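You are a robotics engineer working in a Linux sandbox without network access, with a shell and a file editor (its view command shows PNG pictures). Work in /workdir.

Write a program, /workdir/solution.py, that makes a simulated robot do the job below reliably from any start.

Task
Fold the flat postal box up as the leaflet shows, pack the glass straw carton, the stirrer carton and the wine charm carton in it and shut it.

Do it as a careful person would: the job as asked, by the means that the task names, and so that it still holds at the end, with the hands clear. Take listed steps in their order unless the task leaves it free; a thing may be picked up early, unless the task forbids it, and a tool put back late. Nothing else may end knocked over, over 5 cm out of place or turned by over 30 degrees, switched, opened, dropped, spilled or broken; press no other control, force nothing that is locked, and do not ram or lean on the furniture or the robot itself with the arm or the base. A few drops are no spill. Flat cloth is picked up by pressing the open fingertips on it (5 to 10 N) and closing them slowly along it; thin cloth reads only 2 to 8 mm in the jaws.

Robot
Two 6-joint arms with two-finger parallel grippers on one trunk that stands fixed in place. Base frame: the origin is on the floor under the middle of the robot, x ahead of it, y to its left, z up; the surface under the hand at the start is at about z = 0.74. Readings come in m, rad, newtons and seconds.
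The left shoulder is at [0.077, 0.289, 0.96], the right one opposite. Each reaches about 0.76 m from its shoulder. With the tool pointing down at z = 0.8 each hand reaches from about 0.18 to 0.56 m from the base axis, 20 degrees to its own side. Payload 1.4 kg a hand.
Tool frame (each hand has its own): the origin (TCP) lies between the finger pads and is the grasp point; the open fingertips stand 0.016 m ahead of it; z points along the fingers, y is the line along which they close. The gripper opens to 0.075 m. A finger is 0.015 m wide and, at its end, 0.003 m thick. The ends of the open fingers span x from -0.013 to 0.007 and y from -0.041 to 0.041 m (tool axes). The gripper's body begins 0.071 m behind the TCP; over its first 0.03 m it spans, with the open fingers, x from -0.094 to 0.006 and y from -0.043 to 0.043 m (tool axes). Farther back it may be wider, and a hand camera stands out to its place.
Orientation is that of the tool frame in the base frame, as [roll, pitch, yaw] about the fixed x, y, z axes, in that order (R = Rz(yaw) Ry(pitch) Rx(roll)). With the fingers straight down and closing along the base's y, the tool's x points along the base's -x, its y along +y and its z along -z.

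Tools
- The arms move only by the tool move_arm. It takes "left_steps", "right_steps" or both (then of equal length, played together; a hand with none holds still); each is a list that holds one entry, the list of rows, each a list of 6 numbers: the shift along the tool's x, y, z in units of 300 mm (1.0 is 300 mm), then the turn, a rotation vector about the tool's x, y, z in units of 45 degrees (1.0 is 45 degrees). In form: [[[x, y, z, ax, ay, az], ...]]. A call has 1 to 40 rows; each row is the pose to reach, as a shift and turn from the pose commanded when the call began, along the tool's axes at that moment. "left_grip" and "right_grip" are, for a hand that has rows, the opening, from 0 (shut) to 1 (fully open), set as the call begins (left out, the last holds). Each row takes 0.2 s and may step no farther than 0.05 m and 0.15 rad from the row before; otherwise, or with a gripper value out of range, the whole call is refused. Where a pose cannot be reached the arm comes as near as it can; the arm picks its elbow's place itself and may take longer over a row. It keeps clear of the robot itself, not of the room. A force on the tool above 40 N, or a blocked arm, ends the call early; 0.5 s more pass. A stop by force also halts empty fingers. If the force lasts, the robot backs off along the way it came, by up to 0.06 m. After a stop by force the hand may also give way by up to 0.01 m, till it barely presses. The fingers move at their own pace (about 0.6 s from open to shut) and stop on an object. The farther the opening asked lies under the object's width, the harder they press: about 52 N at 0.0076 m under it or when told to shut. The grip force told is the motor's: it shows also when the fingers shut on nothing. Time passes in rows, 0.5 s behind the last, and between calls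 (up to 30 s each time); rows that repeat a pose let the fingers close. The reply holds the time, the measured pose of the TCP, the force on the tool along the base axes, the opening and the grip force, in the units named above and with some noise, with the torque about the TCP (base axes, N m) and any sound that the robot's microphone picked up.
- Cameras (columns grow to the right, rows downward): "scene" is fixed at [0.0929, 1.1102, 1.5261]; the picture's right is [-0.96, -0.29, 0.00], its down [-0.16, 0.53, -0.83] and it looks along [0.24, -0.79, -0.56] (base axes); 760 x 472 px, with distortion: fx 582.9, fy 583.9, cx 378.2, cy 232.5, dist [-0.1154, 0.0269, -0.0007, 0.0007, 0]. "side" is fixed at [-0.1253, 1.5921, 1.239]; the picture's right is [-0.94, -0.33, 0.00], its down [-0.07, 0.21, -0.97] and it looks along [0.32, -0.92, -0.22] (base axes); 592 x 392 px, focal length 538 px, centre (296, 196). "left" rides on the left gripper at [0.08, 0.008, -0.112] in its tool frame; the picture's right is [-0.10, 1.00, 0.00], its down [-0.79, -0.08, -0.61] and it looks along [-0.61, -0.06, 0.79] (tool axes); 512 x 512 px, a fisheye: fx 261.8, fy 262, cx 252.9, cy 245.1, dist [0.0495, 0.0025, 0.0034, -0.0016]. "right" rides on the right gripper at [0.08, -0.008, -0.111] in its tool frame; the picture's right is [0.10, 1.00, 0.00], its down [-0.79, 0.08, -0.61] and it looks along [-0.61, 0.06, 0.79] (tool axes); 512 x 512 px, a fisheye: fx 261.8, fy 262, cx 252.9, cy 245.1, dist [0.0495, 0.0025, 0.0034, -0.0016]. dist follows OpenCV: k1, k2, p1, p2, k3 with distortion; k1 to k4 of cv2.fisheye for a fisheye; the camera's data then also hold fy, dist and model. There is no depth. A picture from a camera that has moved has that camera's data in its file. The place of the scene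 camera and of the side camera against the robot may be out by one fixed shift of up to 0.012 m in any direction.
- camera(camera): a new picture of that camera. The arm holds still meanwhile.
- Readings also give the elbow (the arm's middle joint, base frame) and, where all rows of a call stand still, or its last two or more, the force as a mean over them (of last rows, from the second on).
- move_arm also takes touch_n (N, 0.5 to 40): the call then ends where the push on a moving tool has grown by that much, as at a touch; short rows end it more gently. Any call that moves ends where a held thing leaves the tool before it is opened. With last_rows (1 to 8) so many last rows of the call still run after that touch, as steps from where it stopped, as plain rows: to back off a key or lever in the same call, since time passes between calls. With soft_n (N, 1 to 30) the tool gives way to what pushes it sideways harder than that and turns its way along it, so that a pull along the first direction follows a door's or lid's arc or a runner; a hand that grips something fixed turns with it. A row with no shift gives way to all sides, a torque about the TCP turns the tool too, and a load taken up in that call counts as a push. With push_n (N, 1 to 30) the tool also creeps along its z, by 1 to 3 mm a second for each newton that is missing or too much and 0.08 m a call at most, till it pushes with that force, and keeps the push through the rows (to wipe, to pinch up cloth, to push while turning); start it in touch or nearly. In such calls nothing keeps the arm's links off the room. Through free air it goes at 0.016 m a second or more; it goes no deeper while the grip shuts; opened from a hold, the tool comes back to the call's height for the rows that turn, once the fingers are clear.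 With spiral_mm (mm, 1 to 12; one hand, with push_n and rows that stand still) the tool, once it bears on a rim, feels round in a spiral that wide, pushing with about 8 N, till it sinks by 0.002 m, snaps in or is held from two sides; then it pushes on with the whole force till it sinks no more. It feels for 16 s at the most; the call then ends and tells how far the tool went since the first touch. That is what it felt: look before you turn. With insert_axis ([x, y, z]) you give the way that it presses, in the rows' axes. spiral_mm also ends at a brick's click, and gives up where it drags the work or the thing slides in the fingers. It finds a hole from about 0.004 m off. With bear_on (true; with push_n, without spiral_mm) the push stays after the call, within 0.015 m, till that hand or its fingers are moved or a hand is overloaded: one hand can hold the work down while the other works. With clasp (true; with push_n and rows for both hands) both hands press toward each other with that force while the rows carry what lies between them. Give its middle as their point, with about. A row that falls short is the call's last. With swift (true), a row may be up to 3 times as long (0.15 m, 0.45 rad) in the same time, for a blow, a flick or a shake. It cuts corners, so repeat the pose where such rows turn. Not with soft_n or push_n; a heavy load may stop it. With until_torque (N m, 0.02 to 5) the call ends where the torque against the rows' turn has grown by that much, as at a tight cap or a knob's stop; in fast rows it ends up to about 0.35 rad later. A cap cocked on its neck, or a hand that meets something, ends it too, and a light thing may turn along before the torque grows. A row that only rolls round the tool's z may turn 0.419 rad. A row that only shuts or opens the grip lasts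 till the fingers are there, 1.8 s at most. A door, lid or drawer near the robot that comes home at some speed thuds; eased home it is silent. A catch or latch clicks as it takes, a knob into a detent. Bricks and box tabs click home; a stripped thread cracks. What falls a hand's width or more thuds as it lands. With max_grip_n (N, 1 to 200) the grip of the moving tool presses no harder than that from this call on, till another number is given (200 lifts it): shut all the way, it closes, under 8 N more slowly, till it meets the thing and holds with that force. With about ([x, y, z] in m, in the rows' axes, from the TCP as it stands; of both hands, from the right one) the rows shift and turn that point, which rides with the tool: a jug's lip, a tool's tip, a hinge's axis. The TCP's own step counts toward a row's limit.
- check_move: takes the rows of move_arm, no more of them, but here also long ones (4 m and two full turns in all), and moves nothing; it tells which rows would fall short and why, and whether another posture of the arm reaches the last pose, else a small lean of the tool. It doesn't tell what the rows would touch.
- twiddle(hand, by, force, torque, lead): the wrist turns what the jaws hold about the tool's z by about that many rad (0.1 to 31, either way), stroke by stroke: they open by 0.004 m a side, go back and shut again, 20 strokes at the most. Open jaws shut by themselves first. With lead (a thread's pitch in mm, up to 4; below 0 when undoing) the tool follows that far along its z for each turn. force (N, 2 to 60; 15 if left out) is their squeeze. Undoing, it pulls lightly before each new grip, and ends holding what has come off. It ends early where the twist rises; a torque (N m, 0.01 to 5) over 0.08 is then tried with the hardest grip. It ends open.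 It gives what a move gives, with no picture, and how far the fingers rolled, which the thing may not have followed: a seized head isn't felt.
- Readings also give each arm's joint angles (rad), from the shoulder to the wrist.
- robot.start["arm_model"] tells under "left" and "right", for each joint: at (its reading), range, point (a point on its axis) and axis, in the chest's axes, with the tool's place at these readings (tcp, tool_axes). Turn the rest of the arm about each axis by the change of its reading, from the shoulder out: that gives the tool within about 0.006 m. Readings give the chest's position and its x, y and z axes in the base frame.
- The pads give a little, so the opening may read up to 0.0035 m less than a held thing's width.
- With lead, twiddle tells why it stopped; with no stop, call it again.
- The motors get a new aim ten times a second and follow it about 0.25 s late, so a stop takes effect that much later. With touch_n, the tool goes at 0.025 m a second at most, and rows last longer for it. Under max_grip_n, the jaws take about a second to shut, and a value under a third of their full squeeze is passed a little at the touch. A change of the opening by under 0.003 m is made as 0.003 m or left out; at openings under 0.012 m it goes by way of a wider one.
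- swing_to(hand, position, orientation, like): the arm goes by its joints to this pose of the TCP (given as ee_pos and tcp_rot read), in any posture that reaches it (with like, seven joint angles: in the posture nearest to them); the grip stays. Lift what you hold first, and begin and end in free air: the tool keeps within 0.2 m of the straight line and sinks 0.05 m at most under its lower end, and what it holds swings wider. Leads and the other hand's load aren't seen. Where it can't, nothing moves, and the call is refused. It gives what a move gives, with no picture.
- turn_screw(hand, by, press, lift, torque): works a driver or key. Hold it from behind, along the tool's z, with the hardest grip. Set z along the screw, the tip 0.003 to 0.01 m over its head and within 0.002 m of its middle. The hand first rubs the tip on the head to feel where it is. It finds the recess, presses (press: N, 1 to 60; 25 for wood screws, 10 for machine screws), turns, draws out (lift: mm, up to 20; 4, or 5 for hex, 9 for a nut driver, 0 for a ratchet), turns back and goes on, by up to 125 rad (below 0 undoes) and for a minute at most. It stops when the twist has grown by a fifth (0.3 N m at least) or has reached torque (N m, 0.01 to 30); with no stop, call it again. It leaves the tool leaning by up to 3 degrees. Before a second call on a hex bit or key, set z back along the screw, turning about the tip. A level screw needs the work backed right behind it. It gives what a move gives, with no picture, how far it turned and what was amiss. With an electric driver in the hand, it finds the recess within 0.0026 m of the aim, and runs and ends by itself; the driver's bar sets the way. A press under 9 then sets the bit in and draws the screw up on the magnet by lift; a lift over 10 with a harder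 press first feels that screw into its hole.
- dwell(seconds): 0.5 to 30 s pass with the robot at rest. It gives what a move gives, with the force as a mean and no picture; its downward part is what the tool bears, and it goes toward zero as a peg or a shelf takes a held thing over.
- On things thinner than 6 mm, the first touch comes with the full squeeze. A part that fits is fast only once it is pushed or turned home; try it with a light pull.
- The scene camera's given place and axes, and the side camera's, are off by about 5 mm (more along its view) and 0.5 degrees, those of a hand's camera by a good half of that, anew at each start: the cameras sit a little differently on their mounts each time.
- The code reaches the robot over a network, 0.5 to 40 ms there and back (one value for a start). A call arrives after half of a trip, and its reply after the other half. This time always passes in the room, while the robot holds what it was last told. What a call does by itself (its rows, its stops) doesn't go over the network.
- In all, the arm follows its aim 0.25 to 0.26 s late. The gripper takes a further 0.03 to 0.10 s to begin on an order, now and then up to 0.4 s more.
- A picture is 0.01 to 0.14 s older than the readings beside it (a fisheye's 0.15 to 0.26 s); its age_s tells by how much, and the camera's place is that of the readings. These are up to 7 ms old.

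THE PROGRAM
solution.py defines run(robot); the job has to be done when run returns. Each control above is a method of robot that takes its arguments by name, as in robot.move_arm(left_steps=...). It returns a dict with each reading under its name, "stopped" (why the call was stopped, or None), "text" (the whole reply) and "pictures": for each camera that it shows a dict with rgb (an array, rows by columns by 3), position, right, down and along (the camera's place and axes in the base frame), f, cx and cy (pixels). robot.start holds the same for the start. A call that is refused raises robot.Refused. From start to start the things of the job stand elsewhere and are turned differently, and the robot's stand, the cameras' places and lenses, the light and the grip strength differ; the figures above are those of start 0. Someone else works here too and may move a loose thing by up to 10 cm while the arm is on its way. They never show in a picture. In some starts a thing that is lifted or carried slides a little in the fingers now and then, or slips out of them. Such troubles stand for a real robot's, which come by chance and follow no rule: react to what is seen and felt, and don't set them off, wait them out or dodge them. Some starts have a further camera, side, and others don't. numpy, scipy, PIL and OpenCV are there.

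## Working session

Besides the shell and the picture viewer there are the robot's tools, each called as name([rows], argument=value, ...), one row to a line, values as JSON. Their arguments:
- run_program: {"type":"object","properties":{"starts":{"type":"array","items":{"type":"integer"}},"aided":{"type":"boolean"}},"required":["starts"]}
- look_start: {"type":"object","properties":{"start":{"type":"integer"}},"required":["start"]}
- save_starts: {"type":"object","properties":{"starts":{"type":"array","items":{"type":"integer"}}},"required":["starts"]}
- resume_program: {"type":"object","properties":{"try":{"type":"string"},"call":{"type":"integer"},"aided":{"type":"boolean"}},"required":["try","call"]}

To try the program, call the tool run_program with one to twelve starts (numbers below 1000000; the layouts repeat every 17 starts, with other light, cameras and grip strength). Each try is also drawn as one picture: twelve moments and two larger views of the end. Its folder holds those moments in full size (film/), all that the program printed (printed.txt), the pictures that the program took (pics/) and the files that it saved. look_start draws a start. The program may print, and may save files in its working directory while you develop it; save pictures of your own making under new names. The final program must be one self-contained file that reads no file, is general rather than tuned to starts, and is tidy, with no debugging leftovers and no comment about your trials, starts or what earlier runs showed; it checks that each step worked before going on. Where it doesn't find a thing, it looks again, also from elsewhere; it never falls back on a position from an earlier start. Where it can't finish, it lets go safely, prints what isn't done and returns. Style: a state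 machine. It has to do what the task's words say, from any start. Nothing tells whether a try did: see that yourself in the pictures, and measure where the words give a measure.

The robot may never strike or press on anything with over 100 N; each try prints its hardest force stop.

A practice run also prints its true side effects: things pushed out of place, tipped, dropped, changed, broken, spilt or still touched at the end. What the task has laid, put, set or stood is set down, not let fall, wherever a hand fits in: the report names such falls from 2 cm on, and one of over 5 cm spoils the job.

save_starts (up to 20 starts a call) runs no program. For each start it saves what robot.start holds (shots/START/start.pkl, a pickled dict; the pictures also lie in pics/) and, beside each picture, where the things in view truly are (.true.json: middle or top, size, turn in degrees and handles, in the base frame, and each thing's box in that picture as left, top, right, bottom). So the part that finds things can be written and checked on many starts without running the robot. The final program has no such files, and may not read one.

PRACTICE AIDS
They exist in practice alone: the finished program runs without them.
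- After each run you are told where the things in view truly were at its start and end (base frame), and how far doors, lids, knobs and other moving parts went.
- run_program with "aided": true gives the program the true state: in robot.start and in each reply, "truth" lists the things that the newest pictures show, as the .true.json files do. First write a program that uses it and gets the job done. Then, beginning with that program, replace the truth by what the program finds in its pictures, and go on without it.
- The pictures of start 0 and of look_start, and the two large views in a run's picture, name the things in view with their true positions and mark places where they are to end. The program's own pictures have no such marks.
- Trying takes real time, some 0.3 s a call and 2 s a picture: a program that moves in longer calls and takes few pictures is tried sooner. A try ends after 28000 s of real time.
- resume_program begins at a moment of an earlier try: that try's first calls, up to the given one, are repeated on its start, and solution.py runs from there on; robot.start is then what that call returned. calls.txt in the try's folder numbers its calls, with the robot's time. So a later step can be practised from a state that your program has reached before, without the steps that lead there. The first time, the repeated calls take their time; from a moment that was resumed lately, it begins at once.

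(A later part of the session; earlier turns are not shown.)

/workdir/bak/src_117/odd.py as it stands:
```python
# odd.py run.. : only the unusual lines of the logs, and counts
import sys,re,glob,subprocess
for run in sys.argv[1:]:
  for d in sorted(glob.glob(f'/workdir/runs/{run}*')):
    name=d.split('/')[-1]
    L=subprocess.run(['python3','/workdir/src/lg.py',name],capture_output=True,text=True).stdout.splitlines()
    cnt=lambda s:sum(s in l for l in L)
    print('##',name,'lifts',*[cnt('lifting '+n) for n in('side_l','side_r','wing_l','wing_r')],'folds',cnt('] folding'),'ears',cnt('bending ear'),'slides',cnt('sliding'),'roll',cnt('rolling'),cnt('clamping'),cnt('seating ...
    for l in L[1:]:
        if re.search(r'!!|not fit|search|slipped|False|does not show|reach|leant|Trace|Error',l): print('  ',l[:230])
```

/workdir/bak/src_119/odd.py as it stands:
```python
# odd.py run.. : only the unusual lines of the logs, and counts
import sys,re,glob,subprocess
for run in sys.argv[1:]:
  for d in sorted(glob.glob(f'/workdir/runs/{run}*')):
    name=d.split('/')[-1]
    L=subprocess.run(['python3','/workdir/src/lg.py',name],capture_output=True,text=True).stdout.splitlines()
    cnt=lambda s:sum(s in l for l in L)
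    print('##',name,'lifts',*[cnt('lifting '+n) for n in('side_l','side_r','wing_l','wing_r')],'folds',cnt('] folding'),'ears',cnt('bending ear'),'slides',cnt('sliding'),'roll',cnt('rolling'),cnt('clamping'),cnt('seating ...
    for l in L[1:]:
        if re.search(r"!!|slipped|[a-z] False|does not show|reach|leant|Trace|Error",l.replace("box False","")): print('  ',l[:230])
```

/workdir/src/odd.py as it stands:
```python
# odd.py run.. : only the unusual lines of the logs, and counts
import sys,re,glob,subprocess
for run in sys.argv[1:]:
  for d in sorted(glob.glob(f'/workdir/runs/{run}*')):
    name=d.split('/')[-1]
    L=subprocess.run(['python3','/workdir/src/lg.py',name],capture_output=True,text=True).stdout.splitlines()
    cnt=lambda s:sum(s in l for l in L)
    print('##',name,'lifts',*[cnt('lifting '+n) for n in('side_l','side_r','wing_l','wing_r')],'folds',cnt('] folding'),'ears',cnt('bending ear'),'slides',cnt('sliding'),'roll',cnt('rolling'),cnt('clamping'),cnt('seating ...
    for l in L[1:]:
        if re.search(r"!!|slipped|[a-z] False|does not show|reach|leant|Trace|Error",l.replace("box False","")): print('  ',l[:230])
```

```bash
cd /workdir/src; python3 odd.py 126 | cut -c1-230 | awk '!s[substr($0,12)]++'; for n in 411 413; do echo == $n; sed -n '/bending front/,$p' ../runs/126_start$n/log.txt | cut -c1-230 | head -40; done; cat tr.py
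```

```text
## 126_start408 lifts 3 3 2 2 folds 4 ears 5 slides 6 roll 1 0 1 back 1 flap 1 shut 1 | end [931] t=1640 cpu=85  ['back=88', 'wing_r=96', 'wing_l=97', 'lid=94', 'flap=85']
## 126_start409 lifts 5 5 2 3 folds 4 ears 6 slides 6 roll 1 0 1 back 1 flap 1 shut 1 | end [1075] t=1849 cpu=98 ['back=88', 'wing_r=93', 'lid=94', 'wing_l=97', 'flap=85']
   !! [498] In state fold_ears: stopped in row 1 (right hand): the force on the tool passed its limit at 40 N (the readings are from after the stop).
   !! [668] In state fold_wings: stopped in row 1 (left hand): the force on the tool passed its limit at 40 N (the readings are from after the stop).
## 126_start410 lifts 3 3 2 2 folds 4 ears 5 slides 6 roll 1 0 1 back 1 flap 1 shut 1 | end [935] t=1654 cpu=85  ['back=88', 'wing_l=97', 'wing_r=95', 'lid=94', 'flap=86']
## 126_start411 lifts 3 2 0 0 folds 2 ears 5 slides 10 roll 6 0 0 back 0 flap 0 shut 0 | end [611] t=1145 cpu=105 []
   !! [158] In state fold_sides: stopped in row 4 (left hand): the force on the tool passed its limit at 40 N (the readings are from after the stop).
   !! [548] In state fold_front: stopped in row 3 (right hand): the arm was blocked (hand on something outside). [557] view 85 left does not fit [560] search True r0.8 l0.9 s0.8 r0.6 err -6 -7 -0.1 [563] view 88 left does not fit 
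   !! [601] In state fold_front: the arms do not reach the box.
   !! [610] In state fold_front: rolling the front wall did not work.
   !! [611] Not done: the front wall is not rolled over the ears; its tabs are not home; the lid's wings are not folded; the back wall is not raised; the lid's flap is not folded; the cartons are not all packed; the lid is not shu
## 126_start412 lifts 4 6 2 3 folds 5 ears 5 slides 5 roll 1 0 1 back 1 flap 1 shut 1 | end [1054] t=1837 cpu=11 ['back=88', 'wing_l=95', 'lid=93', 'wing_r=94', 'flap=87']
   !! [139] In state fold_sides: stopped in row 1 (left hand): the force on the tool passed its limit at 40 N (the readings are from after the stop).
   [676] folding wing_l slipped 695 plan 1.6 r at [ 0.55 0.16 159.81] -> ^72 | wing_l 36/39 q0.7 err 0 1 -0.4
## 126_start413 lifts 3 3 0 0 folds 2 ears 5 slides 5 roll 1 0 0 back 0 flap 0 shut 0 | end [566] t=1009 cpu=70  []
   [499] rolling the front wall [539] row 2 (right hand): the held thing left the tool [542] left hand out of reach: row 8 (row 8: the arm would meet the other arm; short by 0.008 m and 0.0 rad) [543] left hand out of reach: row 1
   !! [544] In state fold_front: an arm fell short of its way. [545] left hand out of reach: row 1 (row 1: the arm would meet the other arm; short by 0.007 m and 0.0 rad) [546] left hand out of reach: row 1 (row 1: the arm would m
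   !! [546] In state recover: an arm fell short of its way. [547] left hand out of reach: row 1 (row 1: the arm would meet the other arm; short by 0.009 m and 0.017 rad) [548] left hand out of reach: row 1 (row 1: the arm would me
   !! [548] In state recover: an arm fell short of its way. [549] left hand out of reach: row 1 (row 1: the arm would meet the other arm; short by 0.009 m and 0.017 rad) [550] left hand out of reach: row 1 (row 1: the arm would me
   !! [550] In state recover: an arm fell short of its way. [551] left hand out of reach: row 1 (row 1: the arm would meet the other arm; short by 0.01 m and 0.017 rad) [552] left hand out of reach: row 1 (row 1: the arm would mee
   !! [552] In state recover: an arm fell short of its way. [553] left hand out of reach: row 1 (row 1: the arm would meet the other arm; short by 0.009 m and 0.017 rad) [554] left hand out of reach: row 1 (row 1: the arm would me
   !! [554] In state recover: an arm fell short of its way. [555] left hand out of reach: row 1 (row 1: the arm would meet the other arm; short by 0.009 m and 0.017 rad) [556] left hand out of reach: row 1 (row 1: the arm would me
   !! [556] In state recover: an arm fell short of its way. [557] left hand out of reach: row 1 (row 1: the arm would meet the other arm; short by 0.01 m and 0.017 rad) [558] left hand out of reach: row 1 (row 1: the arm would mee
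   !! [558] In state recover: an arm fell short of its way. [559] left hand out of reach: row 1 (row 1: the arm would meet the other arm; short by 0.009 m and 0.017 rad) [560] left hand out of reach: row 1 (row 1: the arm would me
   !! [560] In state recover: an arm fell short of its way. [561] left hand out of reach: row 1 (row 1: the arm would meet the other arm; short by 0.009 m and 0.017 rad) [562] left hand out of reach: row 1 (row 1: the arm would me
   !! [562] In state recover: an arm fell short of its way. [563] left hand out of reach: row 1 (row 1: the arm would meet the other arm; short by 0.009 m and 0.017 rad) [564] left hand out of reach: row 1 (row 1: the arm would me
   !! [564] In state recover: an arm fell short of its way. [565] left hand out of reach: row 1 (row 1: the arm would meet the other arm; short by 0.009 m and 0.017 rad) [566] left hand out of reach: row 1 (row 1: the arm would me
## 126_start414 lifts 5 4 4 4 folds 4 ears 6 slides 8 roll 1 0 1 back 1 flap 1 shut 1 | end [1162] t=2034 cpu=10 ['back=88', 'wing_l=96', 'lid=95', 'flap=85', 'wing_r=98']
   !! [76] In state fold_sides: stopped in row 1 (left hand): the force on the tool passed its limit at 40 N (the readings are from after the stop).
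## 126_start415 lifts 3 4 3 4 folds 4 ears 5 slides 7 roll 1 0 1 back 1 flap 1 shut 1 | end [1043] t=1852 cpu=88 ['back=88', 'wing_l=102', 'lid=95', 'wing_r=96', 'flap=85']
== 411
[433] t=825 cpu=63 bending front
[433] t=825 cpu=64 sliding the box
    -> ^90 | side_r 88/90 | l1.3 l0.7 l0.8 err -4 -5 -0.7
   plan 2.0 l z[-0.  0. -1.] at [ 0.36  0.22 58.15] -> ^37 | front 18/18 | l1.2 l1.0 l1.2 err -5 -7 -0.6
[467] t=891 cpu=65 rolling the front wall
[467] t=891 cpu=67 sliding the box
    -> ^92 | side_r 90/90 | l1.3 l1.1 l0.9 err -6 -7 -0.7
[484] t=923 cpu=69 sliding the box
    -> ^88 | side_l 86/86 | l0.9 l0.9 l1.0 err -6 -8 -0.6
[500] t=950 cpu=71 sliding the box
    -> ^86 | side_l 86/86 | l0.9 l0.9 l1.0 err -6 -8 -0.6
   [545] stopped: stopped in row 3 (left hand): the held thing left the tool; the commanded pose is now the measured one
   [547] stopped: stopped in row 3 (left hand): the held thing left the tool; the commanded pose is now the measured one
   [548] stopped: stopped in row 3 (right hand): the arm was blocked (hand on something outside); the commanded pose is now the 
  !! [548] In state fold_front: stopped in row 3 (right hand): the arm was blocked (hand on something outside); the commanded pose is now the measured one.
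   [557] view 85 left does not fit
   [560] search True r0.8 l0.9 s0.8 r0.6 err -6 -7 -0.1
   [563] view 88 left does not fit
   [566] search True s0.9 r0.6 err -6 -8 -0.1
[566] t=1057 cpu=101 rolling the front wall
[566] t=1057 cpu=102 sliding the box
   plan 0.4 l z[ 0.4  0.5 -0.8] at [   0.35    0.19 -150.33] -> ^92 | side_l 88/88 front 114/52 top 1/56 inner 1/20 | l0.8 l0.5 l0.5 err -6 -10 -0.5
[585] t=1109 cpu=103 sliding the box
    -> ^88 | side_l 86/88 front 112/52 top 1/56 inner 1/20 | l0.6 l0.7 l0.5 err -6 -10 -0.6
  !! [601] In state fold_front: the arms do not reach the box.
[604] t=1137 cpu=104 rolling the front wall
  !! [604] In state fold_front: the arms do not reach the box.
[607] t=1139 cpu=105 rolling the front wall
  !! [607] In state fold_front: the arms do not reach the box.
[610] t=1141 cpu=105 rolling the front wall
  !! [610] In state fold_front: rolling the front wall did not work.
  !! [611] Not done: the front wall is not rolled over the ears; its tabs are not home; the lid's wings are not folded; the back wall is not raised; the lid's flap is not folded; the cartons are not all packed; the lid is not shut
end [611] t=1145 cpu=105 ear_rf=89 top=56 inner=20 front=52 side_r=90 ear_rb=95 ear_lf=89 back=-1 side_l=88 ear_lb=94 lid=-1
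== 413
[481] t=902 cpu=68 bending front
   plan 2.0 l z[ 0. -0. -1.] at [ 0.41  0.17 81.08] -> ^37 | front 16/18 | l0.8 l1.0 l0.9 err 4 4 0.5
[499] t=937 cpu=69 rolling the front wall
   [539] stopped: stopped in row 2 (right hand): the held thing left the tool; the commanded pose is now the measured one
   [542] left hand out of reach: row 8 (row 8: the arm would meet the other arm; short by 0.008 m and 0.0 rad)
   [543] left hand out of reach: row 1 (row 1: the arm would meet the other arm; short by 0.01 m and 0.035 rad)
   [544] left hand out of reach: row 1 (row 1: the arm would meet the other arm; short by 0.023 m and 0.087 rad)
  !! [544] In state fold_front: an arm fell short of its way.
   [545] left hand out of reach: row 1 (row 1: the arm would meet the other arm; short by 0.007 m and 0.0 rad)
   [546] left hand out of reach: row 1 (row 1: the arm would meet the other arm; short by 0.024 m and 0.017 rad)
  !! [546] In state recover: an arm fell short of its way.
   [547] left hand out of reach: row 1 (row 1: the arm would meet the other arm; short by 0.009 m and 0.017 rad)
   [548] left hand out of reach: row 1 (row 1: the arm would meet the other arm; short by 0.023 m and 0.017 rad)
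  !! [548] In state recover: an arm fell short of its way.
   [549] left hand out of reach: row 1 (row 1: the arm would meet the other arm; short by 0.009 m and 0.017 rad)
   [550] left hand out of reach: row 1 (row 1: the arm would meet the other arm; short by 0.022 m and 0.017 rad)
  !! [550] In state recover: an arm fell short of its way.
   [551] left hand out of reach: row 1 (row 1: the arm would meet the other arm; short by 0.01 m and 0.017 rad)
   [552] left hand out of reach: row 1 (row 1: the arm would meet the other arm; short by 0.023 m and 0.017 rad)
  !! [552] In state recover: an arm fell short of its way.
   [553] left hand out of reach: row 1 (row 1: the arm would meet the other arm; short by 0.009 m and 0.017 rad)
   [554] left hand out of reach: row 1 (row 1: the arm would meet the other arm; short by 0.023 m and 0.017 rad)
  !! [554] In state recover: an arm fell short of its way.
   [555] left hand out of reach: row 1 (row 1: the arm would meet the other arm; short by 0.009 m and 0.017 rad)
   [556] left hand out of reach: row 1 (row 1: the arm would meet the other arm; short by 0.023 m and 0.017 rad)
  !! [556] In state recover: an arm fell short of its way.
   [557] left hand out of reach: row 1 (row 1: the arm would meet the other arm; short by 0.01 m and 0.017 rad)
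   [558] left hand out of reach: row 1 (row 1: the arm would meet the other arm; short by 0.023 m and 0.017 rad)
  !! [558] In state recover: an arm fell short of its way.
   [559] left hand out of reach: row 1 (row 1: the arm would meet the other arm; short by 0.009 m and 0.017 rad)
   [560] left hand out of reach: row 1 (row 1: the arm would meet the other arm; short by 0.023 m and 0.017 rad)
  !! [560] In state recover: an arm fell short of its way.
   [561] left hand out of reach: row 1 (row 1: the arm would meet the other arm; short by 0.009 m and 0.017 rad)
   [562] left hand out of reach: row 1 (row 1: the arm would meet the other arm; short by 0.023 m and 0.017 rad)
  !! [562] In state recover: an arm fell short of its way.
   [563] left hand out of reach: row 1 (row 1: the arm would meet the other arm; short by 0.009 m and 0.017 rad)
   [564] left hand out of reach: row 1 (row 1: the arm would meet the other arm; short by 0.022 m and 0.017 rad)
  !! [564] In state recover: an arm fell short of its way.
   [565] left hand out of reach: row 1 (row 1: the arm would meet the other arm; short by 0.009 m and 0.017 rad)
   [566] left hand out of reach: row 1 (row 1: the arm would meet the other arm; short by 0.024 m and 0.017 rad)
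# tr.py run from to [angles,..] : per-call trace in the true box frame
import sys,pickle,numpy as np
exec(open('/workdir/src/a_geometry.py').read()); exec(open('/workdir/src/b_arm.py').read())
np.set_printoptions(precision=1,suppress=True,linewidth=200)
R=pickle.load(open(f'/workdir/runs/{sys.argv[1]}/rec.pkl','rb')); a,b=int(sys.argv[2]),int(sys.argv[3])
names=(sys.argv[4] if len(sys.argv)>4 else 'front,top,inner').split(','); hands=sys.argv[5:] or ['left','right']
place=None; last={}
for k,n in zip(R,R[1:]):
    if k['place'] is not None: place=k['place']
    if not a<=k['call']<=b: continue
    B=inverse(k['box']); s=f"{k['call']} {k['name'][:2]} "+' '.join(f"{k['angles'].get(x,np.nan):.0f}" for x in names)
    d=apply(B,on_table(place)[:3,3])*1e3; s+=f" box({d[0]:.1f},{d[1]:.1f},{wrap(place[2]-place_of(k['box'])[2]):.1f})"
    for h in hands:
        w=k['ways'][h]; p=apply(B,w['point'])*1e3
        if h in last and np.allclose(last[h],np.r_[w['point'],w['force'],k['r'][h+'_opening']],atol=2e-4): continue
        last[h]=np.r_[w['point'],w['force'],k['r'][h+'_opening']]
        rd=pose(k['r'][h+'_ee_pos'],Rotation.from_euler('xyz',k['r'][h+'_tcp_rot']).as_matrix())
        e=B[:3,:3]@(n['points'][h]-w['point'])*1e3 if np.allclose(n['ways'][h]['at'],w['at']) else np.full(3,np.nan)
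        s+=f" | {h[0]} {p} e{e} F{B[:3,:3]@w['force']} o{k['r'][h+'_opening']*1e3:.1f}"
    print(s.replace('  ',' ').replace('  ',' '),k['r'].get('heard',''))
```

```bash
cd /workdir/src; python3 tr.py 126_start411 514 556 | cut -c1-250; echo; python3 tr.py 126_start413 505 548 | cut -c1-250
```

```text
514 mo 17 1 0 box(-9.6,-4.3,0.6) | l [-35.1 84.3 119.3] e[-0.7 -0.5 -0.4] F[0. 0. 0.] o74.9 | r [185.4 372.6 290. ] e[2.9 1.4 0.1] F[0. 0. 0.] o0.0 
515 dw 17 1 0 box(-9.6,-4.3,0.6) 
517 mo 17 0 0 box(-9.6,-4.1,0.5) | l [-121.4 -165.9 290. ] e[ 1.1 -2.2 2.3] F[0. 0. 0.] o74.9 
518 mo 17 0 0 box(-9.6,-4.0,0.6) | r [30. 0. 61.] e[-1.4 -0.6 -1.2] F[0. 0. 0.] o0.0 
519 dw 17 0 0 box(-9.6,-4.0,0.6) 
521 mo 17 0 0 box(-9.6,-4.2,0.5) | r [30. 0. 1.] e[ 2.6 -3.4 0.6] F[ 0. 0. -15.] o0.0 
522 mo 17 0 0 box(-9.6,-4.2,0.5) | l [-121.6 -165.9 290. ] e[nan nan nan] F[0. 0. 0.] o0.0 
523 mo 17 0 0 box(-9.6,-4.2,0.5) | l [-197.4 -37.6 81.7] e[ 0.1 0.2 -1.2] F[0. 0. 0.] o0.0 
524 dw 17 0 0 box(-9.6,-4.2,0.5) 
526 mo 17 0 0 box(-9.5,-4.0,0.4) | l [-197.2 -37.6 32.4] e[-1.3 -1.1 0.1] F[0. 0. 0.] o0.0 
527 mo 21 1 0 box(-9.5,-4.0,0.4) | l [-182.8 -37.6 32.4] e[ 3.5 -2.8 -3.5] F[ 3.8 -0. -1.2] o0.0 
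528 mo 32 5 4 box(-9.5,-4.0,0.4) | l [-173.4 -37.6 54.4] e[nan nan nan] F[ 3.7 -0. 1.2] o0.0 
529 mo 41 7 7 box(-9.5,-4.0,0.4) | l [-160. -37.6 73.1] e[nan nan nan] F[ 2.6 -0. 1.8] o16.0 
530 mo 50 8 8 box(-9.5,-4.0,0.4) | l [-143.4 -37.6 88.9] e[nan nan nan] F[2.9 0. 1.5] o34.7 
531 mo 62 8 7 box(-9.5,-4.0,0.4) | l [-122.2 -30.9 89.2] e[nan nan nan] F[ 3.1 -0. 0.9] o50.3 
532 mo 74 7 6 box(-9.5,-4.0,0.4) | l [-104.5 -30.9 97. ] e[nan nan nan] F[3.2 0. 0.4] o65.1 
533 mo 86 7 6 box(-9.5,-4.0,0.4) | l [-88.3 -25. 98.4] e[10. -1.4 -0.7] F[ 3.2 -0. -0.3] o65.5 
534 mo 91 11 9 box(-9.5,-4.0,0.4) | l [-66.3 -25. 98.1] e[-0.2 -0.9 -1.2] F[ 3. -0. -1.2] o65.1 
535 mo 91 33 13 box(-9.5,-4.0,0.4) | l [-52.6 -25. 92.5] e[ 3.8 -0.8 -5.3] F[ 5. -0. -4.2] o65.1 
536 mo 91 31 11 box(-9.5,-4.0,0.4) | l [-55.2 -24.1 96.4] e[ 4.7 -2.4 -6.8] F[ 5. -0. -4.2] o65.1 
537 mo 91 46 12 box(-9.5,-4.0,0.4) | l [-44.4 -23.4 87.4] e[ 2.5 -3.4 -6.7] F[ 3.3 0. -5.6] o65.5 
538 mo 91 61 12 box(-9.3,-4.1,0.6) | l [-36. -22.2 76. ] e[nan nan nan] F[ 1.4 -0. -6.4] o65.5 
539 mo 91 79 12 box(-9.3,-4.1,0.6) | l [-30.3 -21.2 63.9] e[-5.6 -5.2 -6.6] F[-0.5 0. -6.5] o59.7 
540 mo 91 81 12 box(-9.3,-4.1,0.6) | l [-26.6 -20.3 64.1] e[-8.8 -5.8 -8.2] F[-0.5 0. -6.5] o59.7 
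541 mo 91 82 11 box(-9.3,-4.1,0.6) | l [-23.3 -19.5 65.2] e[nan nan nan] F[-0.5 0. -6.5] o59.7 
542 mo 91 88 12 box(-9.3,-4.1,0.6) | l [-31.1 -19.2 56.3] e[nan nan nan] F[ 1. -0. -6.2] o51.5 
543 mo 91 96 14 box(-9.2,-3.9,0.7) | l [-33.1 -19.4 43. ] e[ 2.7 -5.2 -0. ] F[ 3.4 0. -5.4] o47.6 
544 mo 91 98 20 box(-9.2,-3.9,0.7) | l [-33.1 -19.5 38.7] e[nan nan nan] F[ 3.4 0. -5.4] o46.4 
545 mo 90 98 27 box(-11.4,-3.3,0.4) | l [-35.6 -19.7 26.4] e[-3.4 -4. 6.2] F[ 4.3 -0. -4.5] o42.1 
546 mo 91 98 31 box(-10.8,-3.5,0.6) 
547 mo 90 98 41 box(-13.4,-2.4,0.3) | l [-38.1 -21.1 12.7] e[-5.1 0.5 8.1] F[ 3.9 0. -4. ] o39.4 
548 mo 90 98 43 box(-15.6,-0.9,0.3) | l [-38.1 -21.1 12.7] e[nan nan nan] F[ 3.9 0. -4. ] o39.8 
549 mo 90 98 43 box(-11.8,-3.1,0.5) | l [-63.5 -20. 20.5] e[ 3.9 -2. -2.2] F[0. 0. 0.] o39.8 | r [21.2 -3.5 5.8] e[ 2.7 1.5 -1.2] F[0. 0. 0.] o0.0 
550 mo 74 57 20 box(-9.2,-3.9,0.3) | l [-63.5 -20. 20.5] e[ 3.9 -1.5 -1.9] F[0. 0. 0.] o61.6 
551 mo 52 56 20 box(-9.4,-4.5,0.5) | l [-63. -40.2 103. ] e[ 5.7 -1.5 -1.3] F[0. 0. 0.] o61.6 
552 mo 52 56 20 box(-9.4,-4.5,0.5) | r [24.5 -2.5 6.3] e[ 3.5 -0.7 -3.4] F[0. 0. 0.] o0.0 
553 mo 52 56 20 box(-9.4,-4.5,0.5) | r [34.6 6.7 91.9] e[ 7.9 3.3 -11.4] F[0. 0. 0.] o0.0 
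554 mo 52 56 20 box(-9.4,-4.5,0.5) | l [-148.6 -55.8 88.7] e[ 4.3 -1.4 -2.9] F[0. 0. 0.] o74.5 
555 sw 52 56 20 box(-9.4,-4.5,0.5) 
556 dw 52 56 20 box(-9.4,-4.5,0.5) 

505 mo 18 1 0 box(-3.3,3.0,-0.4) | l [55. 0. 1.] e[0.9 2.6 3.1] F[ 0. 0. -15.] o0.0 | r [-196.2 12.6 85.6] e[-1.1 1.6 -2.5] F[0. 0. 0.] o0.0 
506 dw 18 1 0 box(-3.3,3.0,-0.4) 
508 mo 18 1 0 box(-3.5,3.3,-0.4) | r [-196.6 12.6 34.4] e[-2.1 2.1 -2.4] F[0. 0. 0.] o0.0 
509 mo 15 0 0 box(-3.5,3.3,-0.4) | r [-182.3 12.6 34.4] e[-2.4 1.7 -3.9] F[ 3.8 -0. -1.2] o0.0 
510 mo 27 4 3 box(-3.3,3.3,-0.4) | r [-173.4 12.6 54.4] e[nan nan nan] F[ 3.7 -0. 1.2] o0.0 
511 mo 37 8 7 box(-3.0,3.2,-0.1) | r [-160. 12.6 73.1] e[nan nan nan] F[ 2.6 -0. 1.8] o15.6 
512 mo 51 9 8 box(-3.0,3.2,-0.1) | r [-143.4 12.6 88.9] e[nan nan nan] F[ 2.9 -0. 1.5] o34.5 
513 mo 62 8 7 box(-3.0,3.2,-0.1) | r [-122.2 5.9 89.2] e[nan nan nan] F[ 3.1 -0. 0.9] o50.4 
514 mo 73 8 7 box(-3.0,3.2,-0.1) | r [-104.5 5.9 97. ] e[nan nan nan] F[3.2 0. 0.4] o66.3 
515 mo 85 7 7 box(-3.0,3.2,-0.1) | r [-88.3 0. 98.4] e[ 8.3 -0.7 7.3] F[ 3.2 -0. -0.3] o66.3 
516 mo 91 12 10 box(-3.0,3.2,-0.1) | r [-66.3 -0. 98.1] e[ 2.9 -1. 5.3] F[ 3. -0. -1.2] o66.3 
517 mo 91 32 13 box(-3.0,3.2,-0.1) | r [-52.6 -0. 92.5] e[ 7.4 2.6 -0.3] F[ 5. -0. -4.2] o66.3 
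518 mo 91 32 12 box(-3.0,3.2,-0.1) | r [-56.7 0.3 92.2] e[10.2 1.7 1.4] F[ 5. -0. -4.2] o66.3 
519 mo 91 31 12 box(-3.0,3.2,-0.1) | r [-61. -1.2 91.4] e[12.6 -0.1 4.5] F[ 5. -0. -4.2] o66.3 
520 mo 91 44 13 box(-3.0,3.2,-0.1) | r [-52.4 -2.3 79.2] e[11.2 0.9 7. ] F[ 3.3 -0. -5.6] o66.6 
521 mo 91 48 13 box(-3.0,3.2,-0.1) | r [-52. -1.3 75.9] e[13.3 -0.2 7.9] F[ 3.3 -0. -5.6] o66.6 
522 mo 88 74 12 box(-3.0,3.2,-0.1) | r [-45.7 -0.2 62.8] e[ 9.6 -1.6 2.3] F[ 1.4 -0. -6.4] o66.6 
523 mo 86 77 12 box(-3.0,3.2,-0.1) | r [-43.9 1.1 65.6] e[ 6.4 -2.3 -1.4] F[ 1.4 -0. -6.4] o66.6 
524 mo 84 79 11 box(-3.0,3.2,-0.1) | r [-41.2 1.9 69.2] e[ 2.5 -3.3 -3.8] F[ 1.4 -0. -6.4] o66.6 
525 mo 84 79 10 box(-3.0,3.2,-0.1) | r [-37.6 2.9 72.4] e[nan nan nan] F[ 1.4 -0. -6.4] o66.6 
526 mo 81 93 12 box(-3.0,3.2,-0.1) | r [-30.9 3.4 62.9] e[-9.8 -4.4 -7. ] F[-0.5 0. -6.5] o60.6 
527 mo 85 93 12 box(-3.0,3.2,-0.1) | r [-23.9 4.1 64. ] e[-13.3 -4.6 -11.5] F[-0.5 0. -6.5] o60.6 
528 mo 85 94 11 box(-3.0,3.2,-0.1) | r [-19.2 4.5 67.5] e[-17.7 -4.8 -14.4] F[-0.5 0. -6.5] o60.6 
529 mo 85 94 11 box(-3.0,3.2,-0.1) | r [-14.8 4.7 70.6] e[-21.5 -4.5 -18. ] F[-0.5 0. -6.5] o60.3 
530 mo 86 94 11 box(-3.0,3.2,-0.1) | r [-10.8 4.6 74. ] e[nan nan nan] F[-0.5 0. -6.5] o60.6 
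531 mo 86 95 8 box(-3.0,3.2,-0.1) | r [-31.1 4.4 67. ] e[ -3.5 -0.5 -13.6] F[ 1. -0. -6.2] o51.6 
532 mo 86 94 10 box(-3.0,3.2,-0.1) | r [-31.1 2.9 62.8] e[nan nan nan] F[ 1. -0. -6.2] o51.6 
533 mo 91 95 10 box(-3.0,3.2,-0.1) | r [-33.1 1. 48.6] e[ 0.7 2.6 -1.1] F[ 3.4 -0. -5.4] o47.7 
534 mo 91 96 12 box(-3.0,3.2,-0.1) | r [-33.1 -0.3 40.8] e[1.8 5. 4.1] F[ 3.4 -0. -5.4] o47.4 
535 mo 91 97 16 box(-3.0,3.2,-0.1) | r [-33.1 -2.6 34.9] e[nan nan nan] F[ 3.4 -0. -5.4] o47.7 
536 mo 91 98 24 box(-3.0,3.2,-0.1) | r [-35.6 -4.5 19.7] e[ 1.1 8. 14.6] F[ 4.3 -0. -4.5] o43.5 
537 mo 91 99 29 box(-3.0,3.2,-0.1) | r [-35.6 -5.8 12.8] e[ 1.8 9.9 17.2] F[ 4.3 -0. -4.5] o43.2 
538 mo 91 99 36 box(-3.0,3.2,-0.1) | r [-35.6 -7.6 9. ] e[nan nan nan] F[ 4.3 -0. -4.5] o43.2 
539 mo 90 98 46 box(-6.2,3.7,-0.1) | r [-38.1 -7.5 -0.7] e[-5.8 4.3 15.7] F[ 3.9 -0. -4. ] o38.7 
540 mo 90 98 46 box(-5.3,3.6,0.1) | r [-38.1 -7.5 -0.7] e[nan nan nan] F[ 3.9 -0. -4. ] o39.3 
541 mo 90 98 47 box(-5.3,3.6,0.1) | r [-78.1 -0. 7. ] e[-3.5 -2.7 3.3] F[ 0. 0. -3.] o39.0 
542 mo 90 98 47 box(-5.3,3.6,0.1) | l [55. 0.3 21. ] e[ -2.9 4.1 -13.8] F[0. 0. 0.] o0.0 
543 mo 90 98 47 box(-5.3,3.6,0.1) | l [206.2 78.2 290. ] e[-143.7 -84.9 -266.5] F[0. 0. 0.] o0.0 | r [-78.1 -0. 7. ] e[-3.7 -2.4 2.8] F[ 0. 0. -3.] o38.7 
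544 mo 90 98 47 box(-5.3,3.6,0.1) 
545 mo 90 98 47 box(-5.3,3.6,0.1) | l [62.8 -7.5 26. ] e[ 0. -0.2 -2. ] F[0. 0. 0.] o0.0 | r [-62.1 -2.2 8.9] e[-0. 0.1 -0. ] F[0. 0. 0.] o38.7 
546 mo 90 98 47 box(-5.3,3.6,0.1) | l [ 84.4 -6.7 107.6] e[-19.4 -1.1 -83.6] F[0. 0. 0.] o0.0 
547 mo 90 98 47 box(-5.3,3.6,0.1) | l [62.9 -7.8 26.1] e[ 0. -0.1 -2. ] F[0. 0. 0.] o0.0 
548 mo 90 98 47 box(-5.3,3.6,0.1) | l [ 84.6 -6.9 107.7] e[-19.5 -1. -83.6] F[0. 0. 0.] o0.0 
```

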